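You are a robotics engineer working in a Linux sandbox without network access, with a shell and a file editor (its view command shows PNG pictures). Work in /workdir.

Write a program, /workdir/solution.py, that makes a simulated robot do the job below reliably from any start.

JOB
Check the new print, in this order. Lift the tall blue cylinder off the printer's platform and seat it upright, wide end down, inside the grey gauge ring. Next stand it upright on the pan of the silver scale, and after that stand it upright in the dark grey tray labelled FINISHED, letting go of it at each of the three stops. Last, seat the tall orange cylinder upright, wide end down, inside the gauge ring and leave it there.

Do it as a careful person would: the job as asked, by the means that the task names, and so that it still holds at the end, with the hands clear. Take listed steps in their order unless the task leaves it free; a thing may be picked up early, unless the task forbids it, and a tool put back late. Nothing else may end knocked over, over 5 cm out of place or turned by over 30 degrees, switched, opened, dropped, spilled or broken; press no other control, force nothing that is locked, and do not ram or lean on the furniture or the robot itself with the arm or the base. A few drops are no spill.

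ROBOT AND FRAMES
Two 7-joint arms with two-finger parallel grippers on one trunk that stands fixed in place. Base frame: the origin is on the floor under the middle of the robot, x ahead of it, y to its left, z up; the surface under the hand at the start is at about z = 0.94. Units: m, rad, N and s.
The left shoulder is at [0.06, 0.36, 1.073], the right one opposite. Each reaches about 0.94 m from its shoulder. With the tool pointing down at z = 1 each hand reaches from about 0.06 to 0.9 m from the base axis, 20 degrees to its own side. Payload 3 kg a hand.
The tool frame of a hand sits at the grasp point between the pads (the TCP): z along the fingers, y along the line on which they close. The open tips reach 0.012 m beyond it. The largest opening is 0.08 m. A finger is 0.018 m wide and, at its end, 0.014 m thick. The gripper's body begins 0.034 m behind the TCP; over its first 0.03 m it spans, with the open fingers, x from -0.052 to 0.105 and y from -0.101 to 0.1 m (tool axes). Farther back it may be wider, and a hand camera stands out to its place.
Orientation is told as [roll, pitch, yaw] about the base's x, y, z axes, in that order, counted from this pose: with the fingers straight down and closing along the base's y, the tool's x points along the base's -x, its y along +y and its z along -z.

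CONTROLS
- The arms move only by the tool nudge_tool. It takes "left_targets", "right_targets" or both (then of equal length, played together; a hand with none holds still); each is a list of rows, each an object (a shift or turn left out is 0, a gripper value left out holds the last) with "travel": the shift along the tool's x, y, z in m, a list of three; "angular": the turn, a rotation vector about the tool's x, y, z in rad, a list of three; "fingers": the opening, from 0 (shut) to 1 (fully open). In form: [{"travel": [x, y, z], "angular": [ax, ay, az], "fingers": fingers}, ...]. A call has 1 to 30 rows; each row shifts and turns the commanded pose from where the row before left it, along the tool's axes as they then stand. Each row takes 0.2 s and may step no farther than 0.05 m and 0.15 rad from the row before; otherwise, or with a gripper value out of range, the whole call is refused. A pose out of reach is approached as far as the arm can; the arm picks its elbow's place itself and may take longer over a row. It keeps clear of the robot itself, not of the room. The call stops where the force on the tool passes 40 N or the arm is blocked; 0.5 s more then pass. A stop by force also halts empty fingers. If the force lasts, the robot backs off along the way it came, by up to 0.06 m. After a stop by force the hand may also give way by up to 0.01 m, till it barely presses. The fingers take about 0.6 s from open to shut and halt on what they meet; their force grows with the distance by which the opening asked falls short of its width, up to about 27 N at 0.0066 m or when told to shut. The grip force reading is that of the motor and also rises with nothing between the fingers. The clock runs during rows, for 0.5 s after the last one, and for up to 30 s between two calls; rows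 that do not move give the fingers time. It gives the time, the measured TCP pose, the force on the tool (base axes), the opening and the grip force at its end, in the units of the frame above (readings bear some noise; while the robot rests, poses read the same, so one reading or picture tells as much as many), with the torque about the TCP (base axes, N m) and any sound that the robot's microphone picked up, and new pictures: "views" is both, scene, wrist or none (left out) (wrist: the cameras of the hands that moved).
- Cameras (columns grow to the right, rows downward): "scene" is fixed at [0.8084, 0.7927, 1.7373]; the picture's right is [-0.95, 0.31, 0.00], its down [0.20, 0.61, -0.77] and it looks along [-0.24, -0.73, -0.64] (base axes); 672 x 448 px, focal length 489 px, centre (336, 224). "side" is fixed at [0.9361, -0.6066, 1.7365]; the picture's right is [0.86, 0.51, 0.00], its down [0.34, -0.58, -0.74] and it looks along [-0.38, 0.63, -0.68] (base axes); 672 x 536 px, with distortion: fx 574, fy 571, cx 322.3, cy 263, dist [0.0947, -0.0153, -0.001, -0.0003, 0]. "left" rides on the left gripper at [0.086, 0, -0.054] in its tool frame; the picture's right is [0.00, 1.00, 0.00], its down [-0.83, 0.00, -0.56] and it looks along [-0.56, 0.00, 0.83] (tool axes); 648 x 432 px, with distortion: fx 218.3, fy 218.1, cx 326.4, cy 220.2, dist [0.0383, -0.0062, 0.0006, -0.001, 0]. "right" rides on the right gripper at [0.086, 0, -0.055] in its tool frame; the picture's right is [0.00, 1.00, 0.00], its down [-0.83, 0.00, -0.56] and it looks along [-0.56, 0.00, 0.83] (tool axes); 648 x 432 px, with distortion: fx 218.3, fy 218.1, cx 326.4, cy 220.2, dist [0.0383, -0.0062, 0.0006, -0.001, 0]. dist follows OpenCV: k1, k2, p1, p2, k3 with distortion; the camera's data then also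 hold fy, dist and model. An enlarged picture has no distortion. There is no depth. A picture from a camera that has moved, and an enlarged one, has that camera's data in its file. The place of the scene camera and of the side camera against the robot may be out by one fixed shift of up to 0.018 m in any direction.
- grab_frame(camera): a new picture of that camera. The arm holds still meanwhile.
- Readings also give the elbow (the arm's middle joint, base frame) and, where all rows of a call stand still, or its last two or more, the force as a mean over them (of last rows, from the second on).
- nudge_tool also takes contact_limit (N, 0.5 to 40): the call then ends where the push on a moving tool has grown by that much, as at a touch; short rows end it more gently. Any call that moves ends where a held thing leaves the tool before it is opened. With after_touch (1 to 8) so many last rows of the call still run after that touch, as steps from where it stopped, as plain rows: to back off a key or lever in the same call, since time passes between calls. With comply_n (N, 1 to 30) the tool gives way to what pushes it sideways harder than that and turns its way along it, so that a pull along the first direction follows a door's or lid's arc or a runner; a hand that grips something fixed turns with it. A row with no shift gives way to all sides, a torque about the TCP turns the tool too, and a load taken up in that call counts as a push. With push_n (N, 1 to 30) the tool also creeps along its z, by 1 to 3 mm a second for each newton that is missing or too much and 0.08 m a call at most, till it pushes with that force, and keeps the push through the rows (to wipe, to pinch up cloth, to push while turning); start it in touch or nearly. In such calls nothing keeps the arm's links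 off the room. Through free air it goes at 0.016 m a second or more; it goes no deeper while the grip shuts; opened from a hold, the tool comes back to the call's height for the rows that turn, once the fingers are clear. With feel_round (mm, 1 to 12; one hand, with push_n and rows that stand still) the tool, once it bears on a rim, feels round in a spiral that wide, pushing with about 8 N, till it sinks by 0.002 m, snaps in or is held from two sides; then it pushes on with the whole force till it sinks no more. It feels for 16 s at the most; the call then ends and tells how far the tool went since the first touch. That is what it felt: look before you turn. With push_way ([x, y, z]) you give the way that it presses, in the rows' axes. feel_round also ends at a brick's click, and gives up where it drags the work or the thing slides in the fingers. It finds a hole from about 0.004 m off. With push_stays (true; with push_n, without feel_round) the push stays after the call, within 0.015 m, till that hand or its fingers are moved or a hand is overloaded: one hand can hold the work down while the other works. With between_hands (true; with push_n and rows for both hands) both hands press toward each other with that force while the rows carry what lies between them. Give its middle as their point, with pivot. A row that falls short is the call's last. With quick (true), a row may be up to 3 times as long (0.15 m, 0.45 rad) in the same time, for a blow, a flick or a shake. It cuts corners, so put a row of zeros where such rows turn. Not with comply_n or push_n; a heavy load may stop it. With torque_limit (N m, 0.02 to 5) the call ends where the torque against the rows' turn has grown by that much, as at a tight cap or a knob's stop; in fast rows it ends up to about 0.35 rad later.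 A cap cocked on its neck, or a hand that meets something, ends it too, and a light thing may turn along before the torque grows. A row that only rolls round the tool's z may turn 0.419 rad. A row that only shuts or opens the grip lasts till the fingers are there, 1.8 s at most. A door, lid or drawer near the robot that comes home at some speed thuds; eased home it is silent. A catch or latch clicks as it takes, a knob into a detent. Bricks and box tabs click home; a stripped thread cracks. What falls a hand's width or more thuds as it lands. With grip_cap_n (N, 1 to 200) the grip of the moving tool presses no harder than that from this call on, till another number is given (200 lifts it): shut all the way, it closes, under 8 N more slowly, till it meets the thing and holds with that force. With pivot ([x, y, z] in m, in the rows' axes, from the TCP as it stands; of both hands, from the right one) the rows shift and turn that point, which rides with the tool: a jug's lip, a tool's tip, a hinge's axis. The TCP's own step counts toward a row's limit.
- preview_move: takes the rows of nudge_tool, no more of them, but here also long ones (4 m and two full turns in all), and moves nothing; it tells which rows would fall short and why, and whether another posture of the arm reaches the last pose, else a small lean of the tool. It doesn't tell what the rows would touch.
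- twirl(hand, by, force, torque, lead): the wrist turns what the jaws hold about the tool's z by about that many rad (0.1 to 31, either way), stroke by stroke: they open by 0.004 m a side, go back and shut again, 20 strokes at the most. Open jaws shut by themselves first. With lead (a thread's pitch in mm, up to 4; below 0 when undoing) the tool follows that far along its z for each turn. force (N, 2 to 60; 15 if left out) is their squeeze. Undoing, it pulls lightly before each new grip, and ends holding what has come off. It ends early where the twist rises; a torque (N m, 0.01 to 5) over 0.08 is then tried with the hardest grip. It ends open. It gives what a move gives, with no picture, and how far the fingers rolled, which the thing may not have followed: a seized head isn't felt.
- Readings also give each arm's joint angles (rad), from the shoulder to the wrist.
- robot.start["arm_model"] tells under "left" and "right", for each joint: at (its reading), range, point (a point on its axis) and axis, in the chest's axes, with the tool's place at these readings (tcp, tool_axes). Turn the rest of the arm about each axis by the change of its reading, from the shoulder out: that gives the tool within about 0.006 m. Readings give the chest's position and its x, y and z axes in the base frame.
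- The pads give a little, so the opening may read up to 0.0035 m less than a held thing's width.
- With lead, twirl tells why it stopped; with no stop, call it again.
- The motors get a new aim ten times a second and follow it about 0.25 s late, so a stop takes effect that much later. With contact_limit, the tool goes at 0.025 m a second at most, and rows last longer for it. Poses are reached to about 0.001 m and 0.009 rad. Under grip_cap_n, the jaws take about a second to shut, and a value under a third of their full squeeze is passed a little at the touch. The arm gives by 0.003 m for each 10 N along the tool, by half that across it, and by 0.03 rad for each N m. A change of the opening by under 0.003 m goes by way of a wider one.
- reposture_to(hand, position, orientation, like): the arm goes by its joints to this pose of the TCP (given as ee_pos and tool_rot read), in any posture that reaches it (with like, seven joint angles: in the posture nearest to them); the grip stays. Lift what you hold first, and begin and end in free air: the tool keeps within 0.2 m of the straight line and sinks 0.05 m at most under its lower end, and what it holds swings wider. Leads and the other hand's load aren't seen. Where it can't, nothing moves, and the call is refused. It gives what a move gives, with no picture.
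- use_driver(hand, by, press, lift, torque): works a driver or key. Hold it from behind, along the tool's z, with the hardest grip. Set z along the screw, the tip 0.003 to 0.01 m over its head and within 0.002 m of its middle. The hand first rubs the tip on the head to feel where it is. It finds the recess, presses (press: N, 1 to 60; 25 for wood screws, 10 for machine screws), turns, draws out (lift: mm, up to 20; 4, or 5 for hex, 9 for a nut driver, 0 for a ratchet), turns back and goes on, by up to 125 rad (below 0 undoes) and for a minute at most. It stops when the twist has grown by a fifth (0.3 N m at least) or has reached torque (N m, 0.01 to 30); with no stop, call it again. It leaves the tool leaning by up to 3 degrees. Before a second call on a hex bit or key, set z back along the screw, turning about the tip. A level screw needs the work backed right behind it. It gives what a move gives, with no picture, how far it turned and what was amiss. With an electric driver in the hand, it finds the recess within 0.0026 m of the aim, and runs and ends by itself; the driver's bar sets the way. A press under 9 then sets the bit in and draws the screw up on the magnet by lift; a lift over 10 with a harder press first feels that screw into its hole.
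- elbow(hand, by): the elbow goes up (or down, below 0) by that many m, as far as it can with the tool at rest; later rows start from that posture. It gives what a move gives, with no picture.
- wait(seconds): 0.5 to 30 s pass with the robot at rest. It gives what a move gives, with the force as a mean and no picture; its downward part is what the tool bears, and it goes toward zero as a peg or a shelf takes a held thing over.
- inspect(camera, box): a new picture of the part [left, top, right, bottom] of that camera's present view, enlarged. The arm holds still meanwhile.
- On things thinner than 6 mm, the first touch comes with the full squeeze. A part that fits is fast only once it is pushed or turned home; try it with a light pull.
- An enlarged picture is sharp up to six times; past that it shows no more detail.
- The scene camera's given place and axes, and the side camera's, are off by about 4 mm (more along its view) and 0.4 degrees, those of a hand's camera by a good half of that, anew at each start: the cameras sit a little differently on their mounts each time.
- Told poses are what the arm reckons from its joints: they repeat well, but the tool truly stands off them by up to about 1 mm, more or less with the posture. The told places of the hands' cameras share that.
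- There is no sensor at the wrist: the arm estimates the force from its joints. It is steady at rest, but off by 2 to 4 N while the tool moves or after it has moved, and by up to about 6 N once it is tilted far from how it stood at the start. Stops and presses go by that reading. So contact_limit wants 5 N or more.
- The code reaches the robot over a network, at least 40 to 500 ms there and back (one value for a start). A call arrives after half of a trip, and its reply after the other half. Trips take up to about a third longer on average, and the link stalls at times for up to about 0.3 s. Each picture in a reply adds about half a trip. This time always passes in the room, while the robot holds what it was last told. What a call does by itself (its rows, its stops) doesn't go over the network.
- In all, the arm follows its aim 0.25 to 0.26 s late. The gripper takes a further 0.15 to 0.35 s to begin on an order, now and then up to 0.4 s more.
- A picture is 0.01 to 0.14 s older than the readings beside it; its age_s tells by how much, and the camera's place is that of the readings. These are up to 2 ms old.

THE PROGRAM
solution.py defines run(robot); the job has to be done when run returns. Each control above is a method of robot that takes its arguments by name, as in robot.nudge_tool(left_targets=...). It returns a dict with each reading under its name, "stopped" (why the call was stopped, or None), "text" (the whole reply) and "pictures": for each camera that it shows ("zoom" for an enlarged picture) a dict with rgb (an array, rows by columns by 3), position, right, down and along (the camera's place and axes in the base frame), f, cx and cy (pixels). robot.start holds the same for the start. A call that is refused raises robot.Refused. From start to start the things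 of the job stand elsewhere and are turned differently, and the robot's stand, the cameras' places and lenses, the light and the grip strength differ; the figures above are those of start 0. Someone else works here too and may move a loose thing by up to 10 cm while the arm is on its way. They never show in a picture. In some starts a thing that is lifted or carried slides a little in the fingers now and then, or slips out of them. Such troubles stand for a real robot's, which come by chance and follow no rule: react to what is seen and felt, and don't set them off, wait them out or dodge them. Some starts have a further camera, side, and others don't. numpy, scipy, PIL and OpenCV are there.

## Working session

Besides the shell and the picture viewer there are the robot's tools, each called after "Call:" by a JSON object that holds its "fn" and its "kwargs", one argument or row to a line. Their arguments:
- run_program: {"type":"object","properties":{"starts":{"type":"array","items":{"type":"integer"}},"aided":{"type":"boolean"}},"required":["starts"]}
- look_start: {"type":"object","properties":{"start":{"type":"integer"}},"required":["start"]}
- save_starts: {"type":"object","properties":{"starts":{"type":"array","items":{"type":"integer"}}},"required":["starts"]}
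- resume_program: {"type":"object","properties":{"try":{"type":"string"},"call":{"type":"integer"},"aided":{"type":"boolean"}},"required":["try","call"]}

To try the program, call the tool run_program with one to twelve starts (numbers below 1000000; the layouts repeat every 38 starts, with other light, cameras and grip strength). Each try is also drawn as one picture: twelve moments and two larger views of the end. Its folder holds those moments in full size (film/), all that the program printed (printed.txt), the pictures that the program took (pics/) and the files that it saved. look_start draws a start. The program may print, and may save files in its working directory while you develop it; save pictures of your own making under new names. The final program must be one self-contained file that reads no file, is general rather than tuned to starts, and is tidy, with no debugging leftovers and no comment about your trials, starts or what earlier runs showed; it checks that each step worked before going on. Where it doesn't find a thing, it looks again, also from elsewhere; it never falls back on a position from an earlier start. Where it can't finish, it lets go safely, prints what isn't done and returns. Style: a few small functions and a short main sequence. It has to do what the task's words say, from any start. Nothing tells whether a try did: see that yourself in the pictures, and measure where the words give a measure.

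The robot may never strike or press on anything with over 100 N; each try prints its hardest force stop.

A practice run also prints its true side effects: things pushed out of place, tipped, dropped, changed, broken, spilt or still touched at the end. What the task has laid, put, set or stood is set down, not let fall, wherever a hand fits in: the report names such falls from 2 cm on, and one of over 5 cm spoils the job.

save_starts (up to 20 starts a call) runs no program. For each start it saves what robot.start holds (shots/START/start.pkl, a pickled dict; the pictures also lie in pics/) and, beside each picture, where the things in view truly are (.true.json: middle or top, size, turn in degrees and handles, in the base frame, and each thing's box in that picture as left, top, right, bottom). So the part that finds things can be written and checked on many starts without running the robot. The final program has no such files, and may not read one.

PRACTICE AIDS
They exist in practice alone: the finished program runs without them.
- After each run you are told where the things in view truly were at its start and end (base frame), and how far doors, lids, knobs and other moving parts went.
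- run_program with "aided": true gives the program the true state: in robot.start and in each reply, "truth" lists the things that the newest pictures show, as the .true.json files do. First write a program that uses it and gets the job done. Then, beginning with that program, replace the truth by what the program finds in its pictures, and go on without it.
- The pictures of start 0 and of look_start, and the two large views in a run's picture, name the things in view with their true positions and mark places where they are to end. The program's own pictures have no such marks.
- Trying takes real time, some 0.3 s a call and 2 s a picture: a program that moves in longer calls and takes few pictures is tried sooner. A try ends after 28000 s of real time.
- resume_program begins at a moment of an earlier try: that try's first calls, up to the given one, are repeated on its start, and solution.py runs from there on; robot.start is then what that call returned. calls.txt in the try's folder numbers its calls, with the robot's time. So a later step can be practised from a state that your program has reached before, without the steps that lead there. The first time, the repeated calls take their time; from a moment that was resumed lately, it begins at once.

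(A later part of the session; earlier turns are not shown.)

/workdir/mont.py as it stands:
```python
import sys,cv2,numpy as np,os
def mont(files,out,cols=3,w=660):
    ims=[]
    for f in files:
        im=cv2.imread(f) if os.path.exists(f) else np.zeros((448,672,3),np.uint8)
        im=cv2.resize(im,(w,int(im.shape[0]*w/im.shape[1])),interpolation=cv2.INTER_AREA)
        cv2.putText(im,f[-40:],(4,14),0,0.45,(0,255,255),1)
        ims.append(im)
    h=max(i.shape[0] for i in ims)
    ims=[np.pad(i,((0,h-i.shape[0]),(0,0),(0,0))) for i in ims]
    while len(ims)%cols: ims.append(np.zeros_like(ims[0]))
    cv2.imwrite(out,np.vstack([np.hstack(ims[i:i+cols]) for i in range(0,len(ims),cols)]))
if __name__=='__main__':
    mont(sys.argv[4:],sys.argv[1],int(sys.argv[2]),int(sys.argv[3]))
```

View /workdir/mine/sceneA.png

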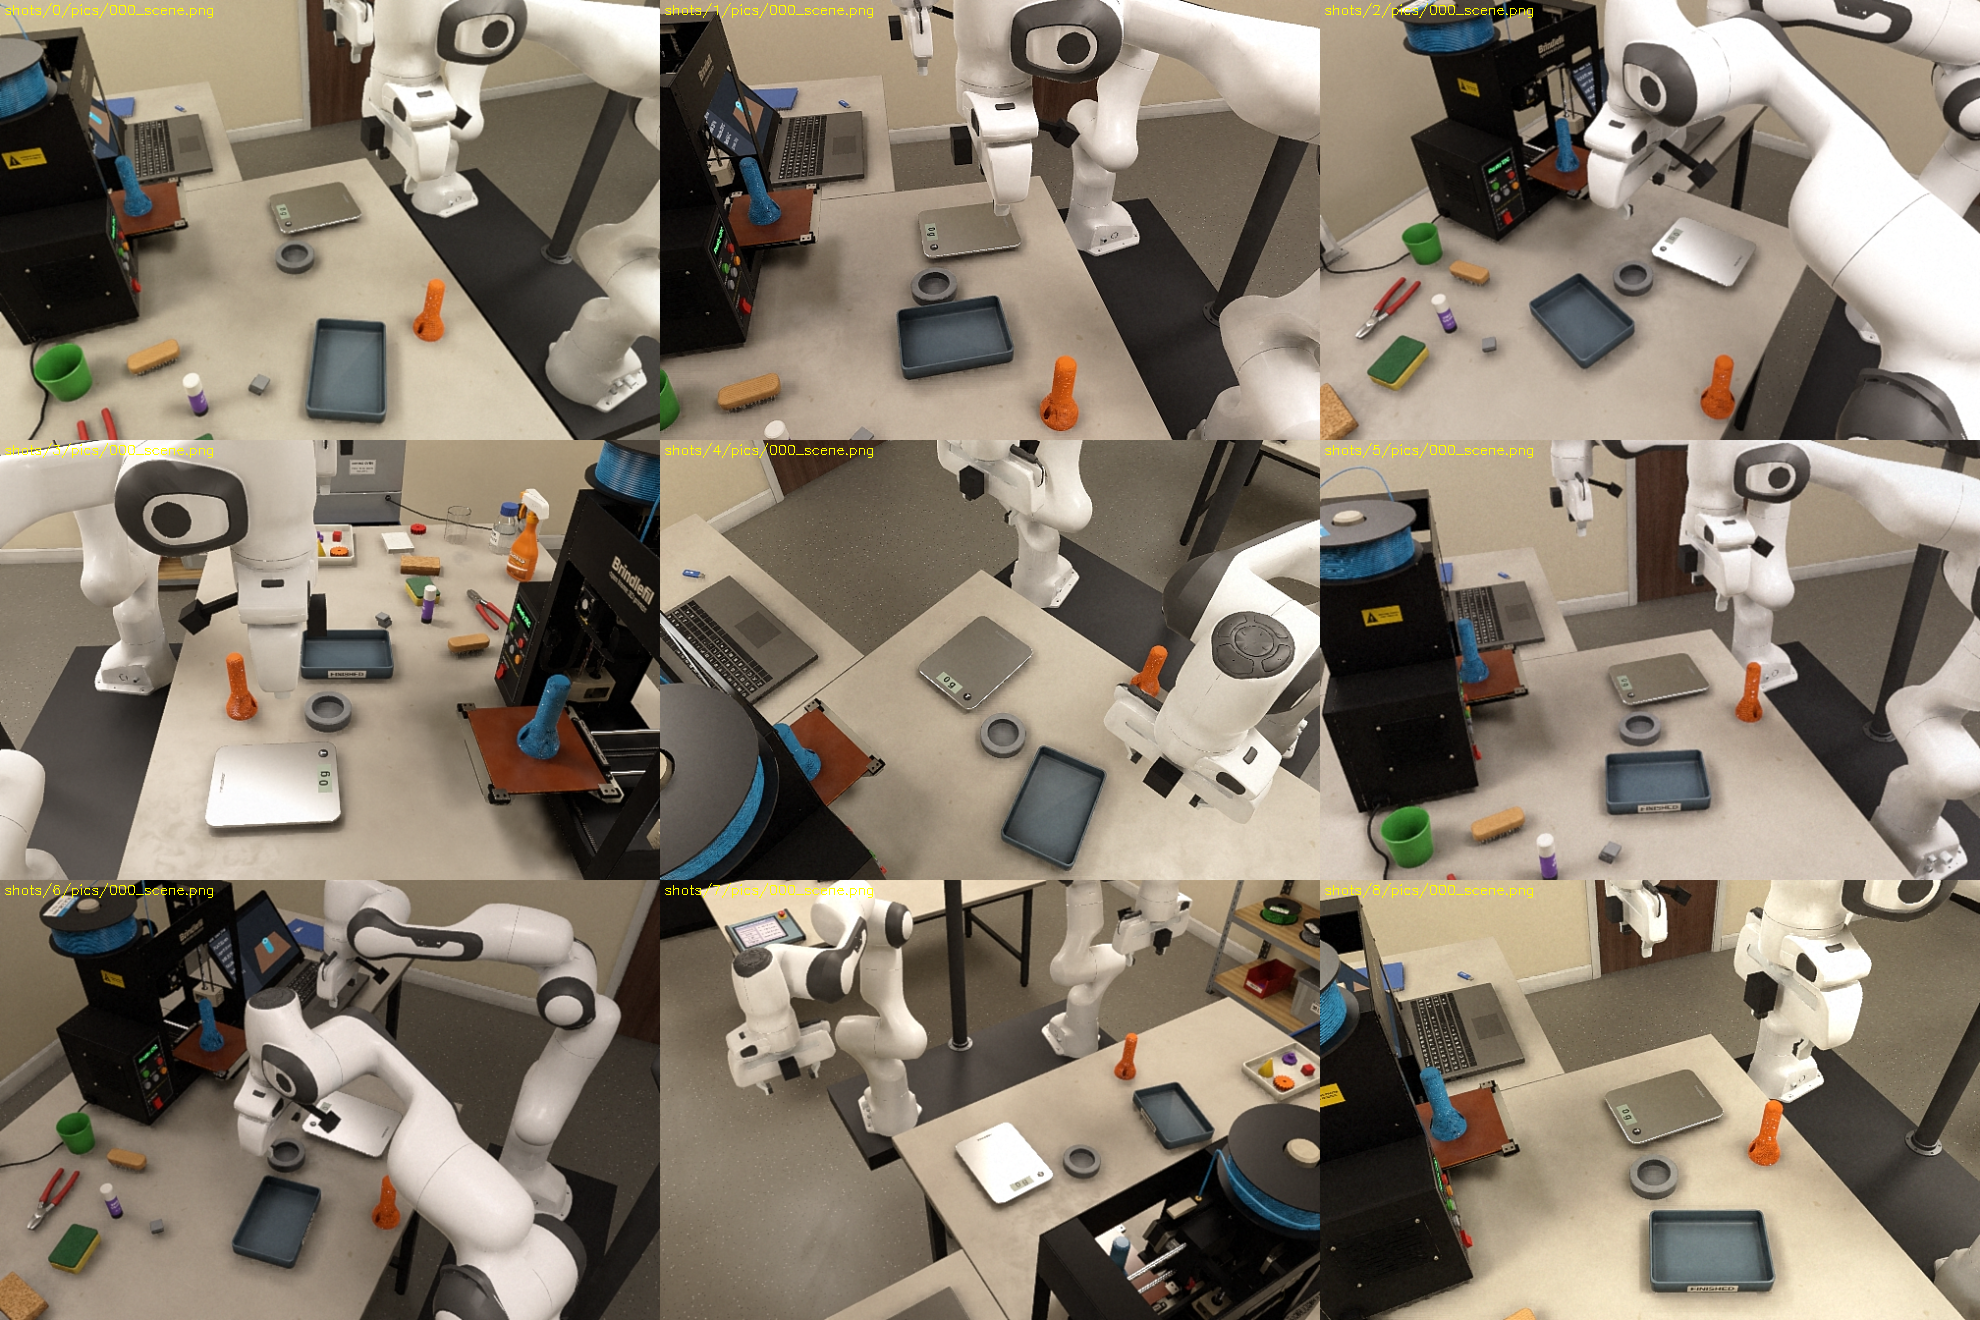

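View /workdir/mine/rightA.png

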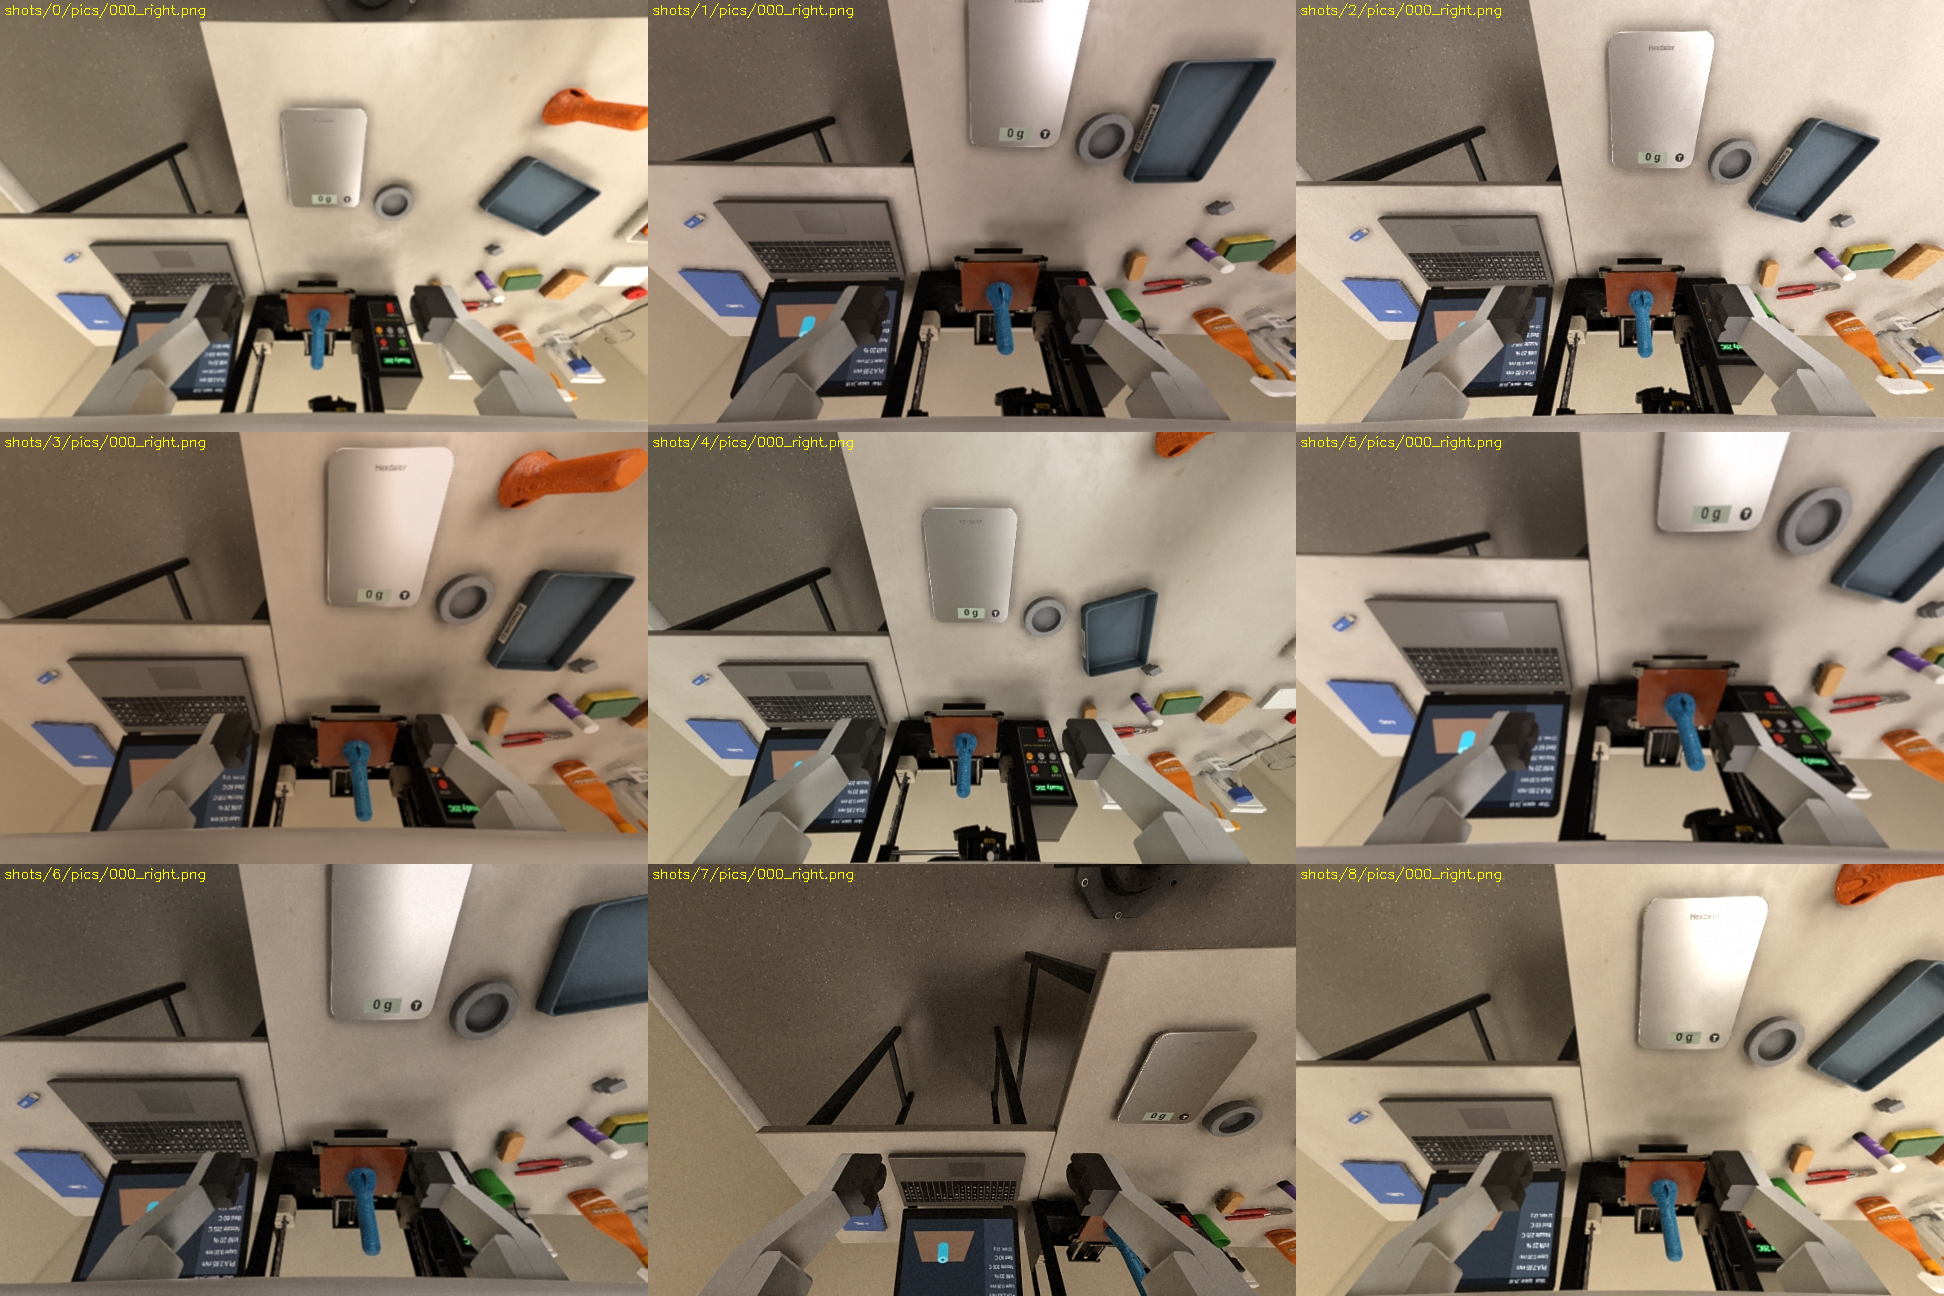

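```bash
cd /workdir; cat > kin.py <<'E'
import pickle,numpy as np
from scipy.spatial.transform import Rotation as Rot
from scipy.optimize import least_squares
d=pickle.load(open('/workdir/shots/0/start.pkl','rb'))
CH=np.array([0,0,1.073])
def fk(hand,q,model=d['arm_model']):
    m=model[hand]; R=np.eye(3); t=np.zeros(3); pts=[]
    for a,p,dq in zip(m['axis'],m['point'],np.array(q)-m['at']):
        a=np.array(a);a=a/np.linalg.norm(a);p=np.array(p)
        pts.append(R@p+t+CH)
        Ri=Rot.from_rotvec(a*dq).as_matrix()
        t=t+R@(p-Ri@p); R=R@Ri
    return R@np.array(m['tcp'])+t+CH, R@np.array(m['tool_axes']).T, pts
def ori(yaw,tilt,spin=0):
    return Rot.from_euler('ZY',[yaw,-tilt]).as_matrix()@np.diag([-1.,1,-1])@Rot.from_euler('z',spin).as_matrix()
def ik(hand,p,R,q0=None):
    m=d['arm_model'][hand]; lo,hi=np.array(m['range']).T
    q0=np.array(m['at'] if q0 is None else q0)
    def f(q):
        a,b,_=fk(hand,q)
        return np.r_[a-p,0.2*Rot.from_matrix(b@R.T).as_rotvec(),0.0005*(q-q0)]
    r=least_squares(f,np.clip(q0,lo+.021,hi-.021),bounds=(lo+.02,hi-.02))
    return r.x,np.linalg.norm(r.fun[:6])
if __name__=='__main__':
    np.set_printoptions(precision=2,suppress=True)
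    for p in [(0.96,-0.167,1.15),(0.96,-0.217,1.15),(0.96,-0.217,1.18),(0.91,-0.217,1.15),(0.81,-0.217,1.15)]:
        for tilt in (45,50,55,60,70,80):
            for yaw in (0,10):
                q,e=ik('right',np.array(p),ori(np.radians(yaw),np.radians(tilt)))
                print(p,tilt,yaw,q,round(e,4))
E
python3 kin.py; python3 mont.py mine/sideA.png 3 660 $(for i in 1 3 12 13 14 26; do echo shots/$i/pics/000_side.png; done)
```

```text
(0.96, -0.167, 1.15) 45 0 [ 0.29  1.1  -0.22  0.47  0.    0.78  0.27] 0.0111
(0.96, -0.167, 1.15) 45 10 [ 0.23  1.1  -0.04  0.47  0.    0.77  0.05] 0.009
(0.96, -0.167, 1.15) 50 0 [ 0.3   1.12 -0.24  0.47 -0.01  0.71  0.3 ] 0.0025
(0.96, -0.167, 1.15) 50 10 [ 0.22  1.11 -0.01  0.47 -0.03  0.68  0.06] 0.0003
(0.96, -0.167, 1.15) 55 0 [ 0.26  1.   -0.1   0.71 -0.26  0.51  0.42] 0.0
(0.96, -0.167, 1.15) 55 10 [ 0.19  0.98  0.05  0.76 -0.14  0.44  0.11] 0.0
(0.96, -0.167, 1.15) 60 0 [ 0.29  0.96 -0.16  0.83 -0.3   0.35  0.5 ] 0.0
(0.96, -0.167, 1.15) 60 10 [ 0.19  0.95  0.04  0.87 -0.16  0.28  0.15] 0.0
(0.96, -0.167, 1.15) 70 0 [ 0.41  0.98 -0.43  0.93 -0.25  0.09  0.64] 0.0
(0.96, -0.167, 1.15) 70 10 [ 0.22  0.96 -0.05  0.94 -0.16  0.02  0.21] 0.0
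(0.96, -0.167, 1.15) 80 0 [ 0.56  1.13 -0.77  0.94  0.13 -0.11  0.57] 0.0
(0.96, -0.167, 1.15) 80 10 [ 0.28  1.04 -0.17  0.91 -0.04 -0.2   0.19] 0.0
(0.96, -0.217, 1.15) 45 0 [ 0.22  1.09 -0.16  0.47 -0.01  0.8   0.21] 0.0026
(0.96, -0.217, 1.15) 45 10 [ 0.15  1.09  0.02  0.47 -0.01  0.79 -0.02] 0.0014
(0.96, -0.217, 1.15) 50 0 [ 0.18  0.96 -0.03  0.75 -0.2   0.58  0.29] 0.0
(0.96, -0.217, 1.15) 50 10 [ 0.11  0.94  0.1   0.78 -0.09  0.55  0.01] 0.0
(0.96, -0.217, 1.15) 55 0 [ 0.2   0.91 -0.07  0.88 -0.23  0.41  0.35] 0.0
(0.96, -0.217, 1.15) 55 10 [ 0.1   0.9   0.1   0.9  -0.1   0.38  0.02] 0.0
(0.96, -0.217, 1.15) 60 0 [ 0.23  0.89 -0.14  0.96 -0.26  0.27  0.41] 0.0
(0.96, -0.217, 1.15) 60 10 [ 0.09  0.89  0.11  0.98 -0.12  0.23  0.04] 0.0
(0.96, -0.217, 1.15) 70 0 [ 0.35  0.93 -0.38  1.04 -0.16  0.01  0.48] 0.0
(0.96, -0.217, 1.15) 70 10 [ 0.1   0.91  0.08  1.04 -0.16 -0.03  0.09] 0.0
(0.96, -0.217, 1.15) 80 0 [ 0.47  1.04 -0.6   1.02  0.18 -0.2   0.35] 0.0
(0.96, -0.217, 1.15) 80 10 [ 0.13  0.98  0.02  1.01 -0.14 -0.25  0.12] 0.0
(0.96, -0.217, 1.18) 45 0 [ 0.22  1.06 -0.16  0.47  0.    0.82  0.2 ] 0.0086
(0.96, -0.217, 1.18) 45 10 [ 0.15  1.05  0.02  0.47  0.    0.81 -0.02] 0.0074
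(0.96, -0.217, 1.18) 50 0 [ 0.19  1.03 -0.04  0.54 -0.16  0.71  0.25] 0.0
(0.96, -0.217, 1.18) 50 10 [ 0.12  0.99  0.09  0.62 -0.07  0.66 -0.  ] 0.0
(0.96, -0.217, 1.18) 55 0 [ 0.19  0.91 -0.05  0.79 -0.22  0.5   0.32] 0.0
(0.96, -0.217, 1.18) 55 10 [ 0.11  0.91  0.1   0.82 -0.09  0.46  0.01] 0.0
(0.96, -0.217, 1.18) 60 0 [ 0.21  0.88 -0.1   0.9  -0.25  0.34  0.38] 0.0
(0.96, -0.217, 1.18) 60 10 [ 0.1   0.88  0.11  0.92 -0.11  0.3   0.03] 0.0
(0.96, -0.217, 1.18) 70 0 [ 0.31  0.89 -0.32  1.   -0.22  0.07  0.49] 0.0
(0.96, -0.217, 1.18) 70 10 [ 0.09  0.88  0.1   1.01 -0.15  0.03  0.07] 0.0
(0.96, -0.217, 1.18) 80 0 [ 0.45  1.   -0.59  1.01  0.1  -0.15  0.4 ] 0.0
(0.96, -0.217, 1.18) 80 10 [ 0.12  0.95  0.04  0.99 -0.15 -0.19  0.11] 0.0
(0.91, -0.217, 1.15) 45 0 [ 0.18  0.68 -0.01  1.17 -0.24  0.52  0.33] 0.0
(0.91, -0.217, 1.15) 45 10 [ 0.09  0.68  0.11  1.19 -0.1   0.49  0.04] 0.0
(0.91, -0.217, 1.15) 50 0 [ 0.21  0.66 -0.06  1.25 -0.28  0.38  0.39] 0.0
(0.91, -0.217, 1.15) 50 10 [ 0.08  0.66  0.11  1.27 -0.12  0.34  0.06] 0.0
(0.91, -0.217, 1.15) 55 0 [ 0.25  0.65 -0.13  1.31 -0.31  0.24  0.45] 0.0
(0.91, -0.217, 1.15) 55 10 [ 0.08  0.65  0.1   1.33 -0.14  0.2   0.08] 0.0
(0.91, -0.217, 1.15) 60 0 [ 0.34  0.67 -0.26  1.36 -0.3   0.11  0.5 ] 0.0
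(0.91, -0.217, 1.15) 60 10 [ 0.09  0.66  0.09  1.37 -0.16  0.07  0.11] 0.0
(0.91, -0.217, 1.15) 70 0 [ 0.54  0.75 -0.53  1.41  0.04 -0.15  0.33] 0.0
(0.91, -0.217, 1.15) 70 10 [ 0.15  0.69  0.    1.41 -0.14 -0.19  0.13] 0.0
(0.91, -0.217, 1.15) 80 0 [-0.25  0.76  0.57  1.21 -2.29  0.32  1.96] 0.0
(0.91, -0.217, 1.15) 80 10 [ 0.18  0.76 -0.04  1.4  -0.07 -0.42  0.08] 0.0
(0.81, -0.217, 1.15) 45 0 [ 0.2   0.33 -0.02  1.72 -0.38  0.34  0.49] 0.0
(0.81, -0.217, 1.15) 45 10 [ 0.08  0.33  0.11  1.75 -0.12  0.29  0.1 ] 0.0
(0.81, -0.217, 1.15) 50 0 [ 0.26  0.32 -0.1   1.77 -0.49  0.21  0.61] 0.0
(0.81, -0.217, 1.15) 50 10 [ 0.09  0.32  0.1   1.8  -0.16  0.15  0.14] 0.0
(0.81, -0.217, 1.15) 55 0 [ 0.4   0.34 -0.28  1.79 -0.61  0.09  0.75] 0.0
(0.81, -0.217, 1.15) 55 10 [ 0.13  0.33  0.04  1.84 -0.19  0.01  0.18] 0.0
(0.81, -0.217, 1.15) 60 0 [ 0.79  0.42 -0.69  1.86 -0.15 -0.08  0.44] 0.0
(0.81, -0.217, 1.15) 60 10 [ 0.21  0.34 -0.05  1.87 -0.16 -0.12  0.17] 0.0
(0.81, -0.217, 1.15) 70 0 [-0.3   0.39  0.49  1.66 -2.05  0.24  1.95] 0.0
(0.81, -0.217, 1.15) 70 10 [ 0.26  0.4  -0.08  1.91 -0.   -0.38  0.03] 0.0
(0.81, -0.217, 1.15) 80 0 [-0.75  0.6   1.12  1.75 -2.49  0.56  2.06] 0.0
(0.81, -0.217, 1.15) 80 10 [ 0.29  0.45 -0.11  1.89 -0.   -0.56  0.05] 0.0094
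```

View /workdir/mine/sideA.png

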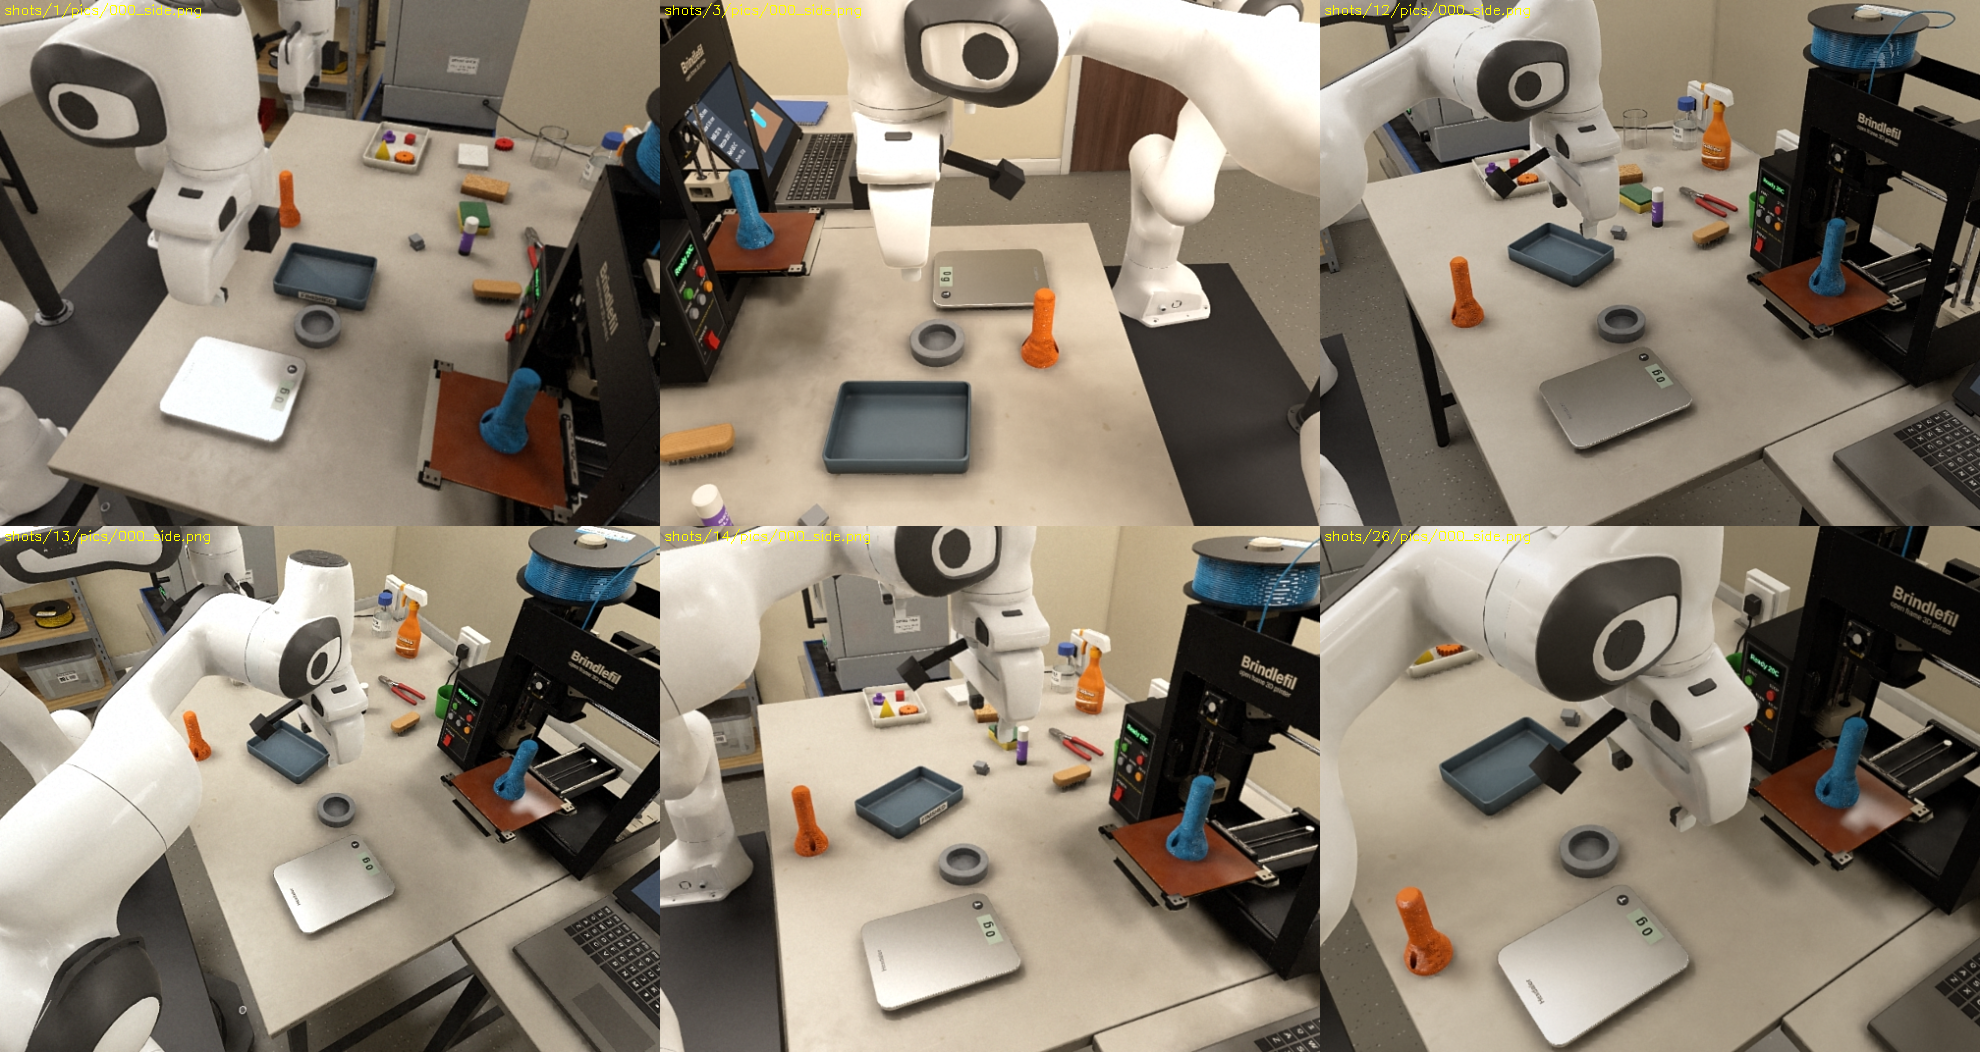

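```bash
cd /workdir; cat > k2.py <<'E'
from kin import *
np.set_printoptions(precision=2,suppress=True)
def track(hand,poses,q):
    worst=0
    for (p0,y0,t0),(p1,y1,t1) in zip(poses,poses[1:]):
        for s in np.linspace(0,1,12)[1:]:
            q,e=ik(hand,np.array(p0)*(1-s)+np.array(p1)*s,ori(np.radians(y0*(1-s)+y1*s),np.radians(t0*(1-s)+t1*s)),q)
            worst=max(worst,e)
    return q,worst
for bx,by in [(0.96,-0.167),(0.96,-0.267),(0.86,-0.217),(0.81,-0.217),(0.81,-0.267)]:
  for tilt in (35,45,55):
    q,e=ik('right',np.array((bx,by,1.15)),ori(0.1,np.radians(tilt)))
    if e>1e-3: continue
    for yaw in (0,20,40,60,80):
        q2,w=track('right',[((bx,by,1.15),5.7,tilt),((bx-.15,by,1.17),5.7,tilt),((bx-.33,by+.187,1.1),yaw,tilt),((bx-.33,by+.187,1.05),yaw,tilt)],q)
        pts=fk('right',q2)[2]
        print((bx,by),tilt,yaw,q2,round(w,4),'elbow',pts[3],'wrist',pts[5])
E
python3 k2.py
```

```text
(0.96, -0.167) 55 0 [ 1.25  0.3  -0.69  2.   -1.32  0.35  1.82] 0.0 elbow [ 0.16 -0.23  1.36] wrist [ 0.47 -0.07  1.19]
(0.96, -0.167) 55 20 [ 1.54  0.59 -1.23  2.02 -1.2  -0.31  1.66] 0.0 elbow [ 0.14 -0.16  1.32] wrist [ 0.5  -0.12  1.18]
(0.96, -0.167) 55 40 [ 0.22  0.31  0.31  2.19 -0.32 -0.3   0.12] 0.0 elbow [ 0.22 -0.3   1.35] wrist [ 0.47 -0.13  1.1 ]
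(0.96, -0.167) 55 60 [-0.58  0.66  1.17  2.16 -0.34 -0.09 -0.45] 0.0 elbow [ 0.28 -0.42  1.3 ] wrist [ 0.49 -0.15  1.1 ]
(0.96, -0.167) 55 80 [-0.72  0.96  1.37  2.05 -0.31  0.28 -0.88] 0.0 elbow [ 0.31 -0.47  1.24] wrist [ 0.53 -0.17  1.12]
(0.96, -0.267) 45 0 [ 0.47  0.11 -0.04  2.18 -1.19  0.32  1.48] 0.0 elbow [ 0.16 -0.31  1.38] wrist [ 0.48 -0.17  1.19]
(0.96, -0.267) 45 20 [ 0.37  0.12 -0.03  2.24 -0.97 -0.01  0.96] 0.0 elbow [ 0.17 -0.32  1.38] wrist [ 0.48 -0.21  1.16]
(0.96, -0.267) 45 40 [-0.03  0.13  0.59  2.22  1.01  0.06 -1.16] 0.0 elbow [ 0.17 -0.32  1.38] wrist [ 0.45 -0.13  1.17]
(0.96, -0.267) 45 60 [-0.16  0.13  0.62  2.16  1.07  0.4  -1.53] 0.0 elbow [ 0.17 -0.33  1.38] wrist [ 0.48 -0.16  1.19]
(0.96, -0.267) 45 80 [-0.27  0.2   0.64  2.06  0.92  0.71 -1.71] 0.0 elbow [ 0.19 -0.35  1.37] wrist [ 0.52 -0.2   1.21]
(0.96, -0.267) 55 0 [ 1.16  0.15 -0.75  2.16 -1.62  0.28  1.96] 0.0 elbow [ 0.15 -0.29  1.38] wrist [ 0.48 -0.16  1.2 ]
(0.96, -0.267) 55 20 [ 1.46  0.33 -1.13  2.36 -0.48 -0.38  0.69] 0.0 elbow [ 0.15 -0.23  1.36] wrist [ 0.45 -0.2   1.11]
(0.96, -0.267) 55 40 [-0.69  0.37  1.15  2.38 -0.03 -0.31 -0.39] 0.0 elbow [ 0.22 -0.39  1.36] wrist [ 0.44 -0.19  1.1 ]
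(0.96, -0.267) 55 60 [-0.96  0.71  1.42  2.32 -0.1  -0.02 -0.82] 0.0 elbow [ 0.25 -0.49  1.3 ] wrist [ 0.47 -0.22  1.12]
(0.96, -0.267) 55 80 [-1.    0.92  1.47  2.18 -0.11  0.37 -1.13] 0.0 elbow [ 0.27 -0.53  1.26] wrist [ 0.52 -0.25  1.14]
(0.86, -0.217) 35 0 [ 0.24 -0.05  0.39  2.33 -0.78  0.48  1.28] 0.0 elbow [ 0.11 -0.32  1.39] wrist [ 0.39 -0.11  1.2 ]
(0.86, -0.217) 35 20 [ 0.22 -0.07  0.36  2.42 -0.53  0.22  0.72] 0.0 elbow [ 0.11 -0.32  1.39] wrist [ 0.39 -0.14  1.18]
(0.86, -0.217) 35 40 [ 0.43 -0.07  0.21  2.45  0.29  0.15 -0.33] 0.0 elbow [ 0.11 -0.32  1.39] wrist [ 0.37 -0.13  1.17]
(0.86, -0.217) 35 60 [ 0.48 -0.06  0.14  2.37  0.77  0.36 -1.08] 0.0 elbow [ 0.11 -0.32  1.39] wrist [ 0.39 -0.12  1.2 ]
(0.86, -0.217) 35 80 [ 0.41 -0.03  0.13  2.28  0.83  0.63 -1.47] 0.0 elbow [ 0.12 -0.32  1.39] wrist [ 0.42 -0.14  1.21]
(0.86, -0.217) 45 0 [ 0.24 -0.06  0.39  2.35 -1.19  0.45  1.65] 0.0 elbow [ 0.11 -0.32  1.39] wrist [ 0.39 -0.12  1.2 ]
(0.86, -0.217) 45 20 [ 0.08 -0.05  0.42  2.38 -1.28  0.1   1.4 ] 0.0 elbow [ 0.12 -0.32  1.39] wrist [ 0.41 -0.17  1.19]
(0.86, -0.217) 45 40 [ 1.1  -0.02 -0.32  2.41  1.16 -0.06 -1.11] 0.0 elbow [ 0.12 -0.31  1.39] wrist [ 0.35 -0.08  1.17]
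(0.86, -0.217) 45 60 [ 0.72 -0.06 -0.07  2.37  1.27  0.28 -1.55] 0.0 elbow [ 0.11 -0.32  1.39] wrist [ 0.38 -0.11  1.19]
(0.86, -0.217) 45 80 [ 0.55 -0.03 -0.02  2.3   1.14  0.63 -1.75] 0.0 elbow [ 0.12 -0.32  1.39] wrist [ 0.42 -0.15  1.21]
(0.86, -0.217) 55 0 [ 0.74 -0.05 -0.08  2.35 -1.58  0.53  2.  ] 0.0 elbow [ 0.11 -0.32  1.39] wrist [ 0.38 -0.11  1.2 ]
(0.86, -0.217) 55 20 [ 1.76 -0.11 -1.21  2.32 -2.01  0.25  2.06] 0.0001 elbow [ 0.14 -0.35  1.39] wrist [ 0.42 -0.15  1.2 ]
(0.86, -0.217) 55 40 [ 2.11 -0.47 -1.6   2.28 -2.24  0.16  1.76] 0.0001 elbow [ 0.21 -0.44  1.35] wrist [ 0.46 -0.2   1.18]
(0.86, -0.217) 55 60 [ 2.12 -0.55 -1.6   2.55 -0.26 -0.22 -0.49] 0.0 elbow [ 0.22 -0.46  1.34] wrist [ 0.39 -0.19  1.11]
(0.86, -0.217) 55 80 [ 0.88 -0.03 -0.38  2.32  1.42  0.7  -2.01] 0.0 elbow [ 0.13 -0.33  1.39] wrist [ 0.43 -0.16  1.2 ]
(0.81, -0.217) 35 0 [ 0.08 -0.2   0.61  2.46 -0.66  0.45  1.26] 0.0 elbow [ 0.06 -0.31  1.4 ] wrist [ 0.34 -0.11  1.2 ]
(0.81, -0.217) 35 20 [ 0.15 -0.21  0.49  2.55 -0.42  0.21  0.7 ] 0.0 elbow [ 0.06 -0.32  1.4 ] wrist [ 0.34 -0.14  1.18]
(0.81, -0.217) 35 40 [ 0.55 -0.18  0.14  2.58  0.2   0.13 -0.19] 0.0 elbow [ 0.07 -0.34  1.4 ] wrist [ 0.32 -0.14  1.17]
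(0.81, -0.217) 35 60 [ 0.76 -0.18 -0.07  2.51  0.71  0.29 -0.99] 0.0 elbow [ 0.08 -0.35  1.4 ] wrist [ 0.34 -0.13  1.19]
(0.81, -0.217) 35 80 [ 0.72 -0.15 -0.1   2.42  0.82  0.56 -1.42] 0.0 elbow [ 0.09 -0.34  1.4 ] wrist [ 0.37 -0.14  1.21]
(0.81, -0.217) 45 0 [-0.01 -0.22  0.7   2.48 -1.06  0.4   1.62] 0.0 elbow [ 0.05 -0.31  1.4 ] wrist [ 0.34 -0.12  1.2 ]
(0.81, -0.217) 45 20 [-0.32 -0.28  0.87  2.57 -0.9  -0.03  1.18] 0.0 elbow [ 0.05 -0.29  1.39] wrist [ 0.35 -0.16  1.17]
(0.81, -0.217) 45 40 [ 0.88 -0.15 -0.22  2.67 -0.   -0.16 -0.05] 0.0 elbow [ 0.09 -0.35  1.4 ] wrist [ 0.32 -0.16  1.13]
(0.81, -0.217) 45 60 [ 1.73 -0.34 -0.99  2.59  0.68 -0.01 -1.08] 0.0 elbow [ 0.14 -0.41  1.39] wrist [ 0.32 -0.14  1.17]
(0.81, -0.217) 45 80 [ 1.43 -0.23 -0.8   2.47  1.    0.44 -1.64] 0.0 elbow [ 0.12 -0.39  1.39] wrist [ 0.37 -0.15  1.2 ]
(0.81, -0.217) 55 0 [ 0.7  -0.16  0.04  2.47 -1.54  0.58  2.02] 0.0 elbow [ 0.08 -0.34  1.4 ] wrist [ 0.33 -0.11  1.2 ]
(0.81, -0.217) 55 20 [ 1.21 -0.19 -0.59  2.46 -1.97  0.31  2.06] 0.0 elbow [ 0.11 -0.37  1.4 ] wrist [ 0.37 -0.15  1.2 ]
(0.81, -0.217) 55 40 [ 1.84 -0.34 -1.29  2.37 -2.39  0.12  2.06] 0.0 elbow [ 0.16 -0.42  1.38] wrist [ 0.42 -0.18  1.2 ]
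(0.81, -0.217) 55 60 [ 2.   -0.35 -1.59  2.6  -0.9  -0.34  0.2 ] 0.0 elbow [ 0.18 -0.42  1.37] wrist [ 0.39 -0.23  1.1 ]
(0.81, -0.217) 55 80 [ 2.01 -1.01 -1.56  2.53 -0.88  0.18 -0.38] 0.0 elbow [ 0.25 -0.57  1.24] wrist [ 0.41 -0.24  1.1 ]
(0.81, -0.267) 35 0 [-0.08 -0.34  0.7   2.59 -0.42  0.34  1.01] 0.0 elbow [ 0.02 -0.3   1.39] wrist [ 0.32 -0.15  1.19]
(0.81, -0.267) 35 20 [ 0.13 -0.3   0.47  2.66 -0.13  0.16  0.39] 0.0 elbow [ 0.03 -0.33  1.4 ] wrist [ 0.32 -0.18  1.17]
(0.81, -0.267) 35 40 [ 0.57 -0.27  0.07  2.66  0.38  0.15 -0.42] 0.0 elbow [ 0.05 -0.36  1.4 ] wrist [ 0.32 -0.17  1.17]
(0.81, -0.267) 35 60 [ 0.71 -0.26 -0.11  2.59  0.73  0.34 -1.09] 0.0 elbow [ 0.06 -0.37  1.4 ] wrist [ 0.34 -0.17  1.2 ]
(0.81, -0.267) 35 80 [ 0.66 -0.23 -0.15  2.5   0.8   0.61 -1.49] 0.0 elbow [ 0.07 -0.36  1.4 ] wrist [ 0.37 -0.19  1.22]
(0.81, -0.267) 45 0 [-0.38 -0.49  0.99  2.66 -0.49  0.13  1.15] 0.0 elbow [-0.01 -0.26  1.37] wrist [ 0.31 -0.16  1.17]
(0.81, -0.267) 45 20 [-0.18 -0.34  0.75  2.74 -0.23 -0.12  0.53] 0.0 elbow [ 0.02 -0.3   1.39] wrist [ 0.31 -0.19  1.14]
(0.81, -0.267) 45 40 [ 1.07 -0.27 -0.43  2.75  0.3  -0.16 -0.41] 0.0 elbow [ 0.09 -0.39  1.4 ] wrist [ 0.3  -0.18  1.14]
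(0.81, -0.267) 45 60 [ 1.42 -0.38 -0.77  2.65  0.86  0.08 -1.3 ] 0.0 elbow [ 0.11 -0.43  1.39] wrist [ 0.33 -0.18  1.18]
(0.81, -0.267) 45 80 [ 1.14 -0.29 -0.63  2.54  0.97  0.52 -1.69] 0.0 elbow [ 0.09 -0.4   1.39] wrist [ 0.37 -0.2   1.2 ]
(0.81, -0.267) 55 0 [-0.06 -0.32  0.65  2.57 -1.53  0.32  2.03] 0.0 elbow [ 0.02 -0.31  1.39] wrist [ 0.33 -0.16  1.2 ]
(0.81, -0.267) 55 20 [-0.73 -0.59  1.16  2.74 -0.69 -0.46  1.1 ] 0.0 elbow [-0.   -0.2   1.35] wrist [ 0.33 -0.22  1.14]
(0.81, -0.267) 55 40 [ 0.43 -0.14 -0.01  2.78 -0.48 -0.49  0.27] 0.0 elbow [ 0.1  -0.34  1.4 ] wrist [ 0.33 -0.24  1.1 ]
(0.81, -0.267) 55 60 [ 1.75 -0.55 -1.41  2.73 -0.66 -0.23 -0.18] 0.0 elbow [ 0.17 -0.5   1.35] wrist [ 0.36 -0.26  1.1 ]
(0.81, -0.267) 55 80 [ 1.82 -1.02 -1.48  2.63 -0.64  0.22 -0.64] 0.0 elbow [ 0.21 -0.6   1.24] wrist [ 0.39 -0.28  1.11]
```

```bash
cd /workdir; mkdir -p dev; cat > dev/lib0.py <<'E'
import numpy as np, cv2, time
from scipy.spatial.transform import Rotation as Rot, Slerp
np.set_printoptions(precision=4,suppress=True)
R0=np.diag([-1.,1,-1])
def ori(yaw=0,tilt=0,spin=0):
    return Rot.from_euler('ZY',[np.radians(yaw),-np.radians(tilt)]).as_matrix()@R0@Rot.from_euler('z',np.radians(spin)).as_matrix()
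class Arm:
    def __init__(s,robot,hand):
        s.robot=robot; s.hand=hand; s.last=robot.start
    def pose(s,r=None):
        r=r or s.last
        return np.array(r[s.hand+'_ee_pos']),Rot.from_euler('xyz',r[s.hand+'_tool_rot']).as_matrix()@R0
    def rows(s,p,R,step=0.04,astep=0.12,fingers=None):
        p0,Ra=s.pose(); p=np.array(p,float); R=Ra if R is None else R
        rv=Rot.from_matrix(Ra.T@R).as_rotvec()
        n=int(max(1,np.ceil(np.linalg.norm(p-p0)/step),np.ceil(np.linalg.norm(rv)/astep)))
        out=[]
        for i in range(n):
            Ri=Ra@Rot.from_rotvec(rv*i/n).as_matrix()
            row={'travel':(Ri.T@(p-p0)/n).tolist(),'angular':(rv/n).tolist()}
            if fingers is not None: row['fingers']=fingers
            out.append(row)
        return out
    def nudge(s,rows,**k):
        for i in range(0,len(rows),30):
            s.last=s.robot.nudge_tool(**{s.hand+'_targets':rows[i:i+30]},**k)
        return s.last
    def go(s,p,R=None,step=0.04,astep=0.12,fingers=None,**k):
        R=s.pose()[1] if R is None else R
        r=s.nudge(s.rows(p,R,step,astep,fingers),**k)
        q,Q=s.pose()
        print('go',np.array(p),'err mm',(q-p)*1e3,'rot',np.degrees(Rot.from_matrix(Q@R.T).as_rotvec()),'F',r[s.hand+'_wrist_force'],'w',r[s.hand+'_gripper_width'],'q',r[s.hand+'_joint angles'],r['stopped'],'t',r['time_s'])
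        return r
    def grip(s,f,**k):
        r=s.nudge([{'fingers':f}],**k); print('grip',r['text']); return r
def project(pic,P):
    d=np.atleast_2d(P)-pic['position']
    x=d@pic['right']/(d@pic['along']); y=d@pic['down']/(d@pic['along'])
    if 'dist' in pic:
        k1,k2,p1,p2,k3=pic['dist']; r2=x*x+y*y; k=1+k1*r2+k2*r2**2+k3*r2**3
        x,y=x*k+2*p1*x*y+p2*(r2+2*x*x),y*k+p1*(r2+2*y*y)+2*p2*x*y
    return np.c_[pic['cx']+pic['f']*x,pic['cy']+pic.get('fy',pic['f'])*y]
def zoom(robot,pic,cam,c,half):
    pts=np.array(c)+np.array([[a,b,d] for a in(-1,1) for b in(-1,1) for d in(-1,1)])*half
    uv=project(pic,pts); h,w=pic['rgb'].shape[:2]
    box=[int(max(0,uv[:,0].min())),int(max(0,uv[:,1].min())),int(min(w,uv[:,0].max())),int(min(h,uv[:,1].max()))]
    r=robot.inspect(camera=cam,box=box); z=r['pictures']['zoom']
    print('zoom',cam,box,{k:(v if k!='rgb' else v.shape) for k,v in z.items()})
    return z
def truth(r):
    T={}
    for t in r['truth'] if isinstance(r['truth'],list) else r['truth']['things']:
        if t['name']=='cylinder': T['blue' if t['centre'][0]>0.75 else 'orange']=np.array(t['centre'])-[0,0,.069]
        elif 'top' in t: T[t['name']]=np.array(t['top'])
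    return T
E
cat > dev/e1.py <<'E'
def run(robot):
    print(robot.start['truth'])
    T=truth(robot.start); print(T)
    a=Arm(robot,'right')
    ring=T['gauge ring']; b=T['blue']
    r=a.go(ring+[0.0,0,0.16],ori(0,0),views='wrist')
    print(r['text']); print(r.keys())
    zoom(robot,r['pictures']['right'],'right',ring,np.array([.055,.055,.02]))
    r=a.go(ring+[0.086,0,0.12],ori(0,0),views='wrist')
    zoom(robot,r['pictures']['right'],'right',ring,np.array([.055,.055,.02]))
    R=ori(8,52)
    g=b+[0,0,0.11]
    r=a.go(g-R[:,2]*0.12,R,views='both')
    zoom(robot,r['pictures']['right'],'right',b+[0,0,.07],np.array([.04,.04,.08]))
    print(robot.preview_move(right_targets=a.rows(g,R))['text'])
    r=a.go(g-R[:,2]*0.05,R,views='wrist')
    zoom(robot,r['pictures']['right'],'right',b+[0,0,.07],np.array([.04,.04,.08]))
    r=a.go(g,R,step=0.015,views='both')
    a.grip(0,views='wrist')
    r=a.go(g+[0,0,0.02],R,step=0.005,views='both')
    r=a.go(g+[-0.17,0,0.02],R,step=0.03,views='both')
    R=ori(10,52)
    print(robot.preview_move(right_targets=a.rows(ring+[0,0,.15],R))['text'])
    r=a.go(ring+[0,0,.15],R,step=0.03,views='both')
    r=a.go(ring+[0,0,.14],R,step=0.03,views='both')
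    print(r['truth'])
    r=a.go(ring+[0,0,.105],R,step=0.005,contact_limit=6,views='both')
    print(r['text'])
    a.grip(1,views='wrist')
    r=a.go(a.pose()[0]-R[:,2]*0.1,R,views='both')
E
cat dev/lib0.py dev/e1.py > solution.py
```

```text
(no output)
```

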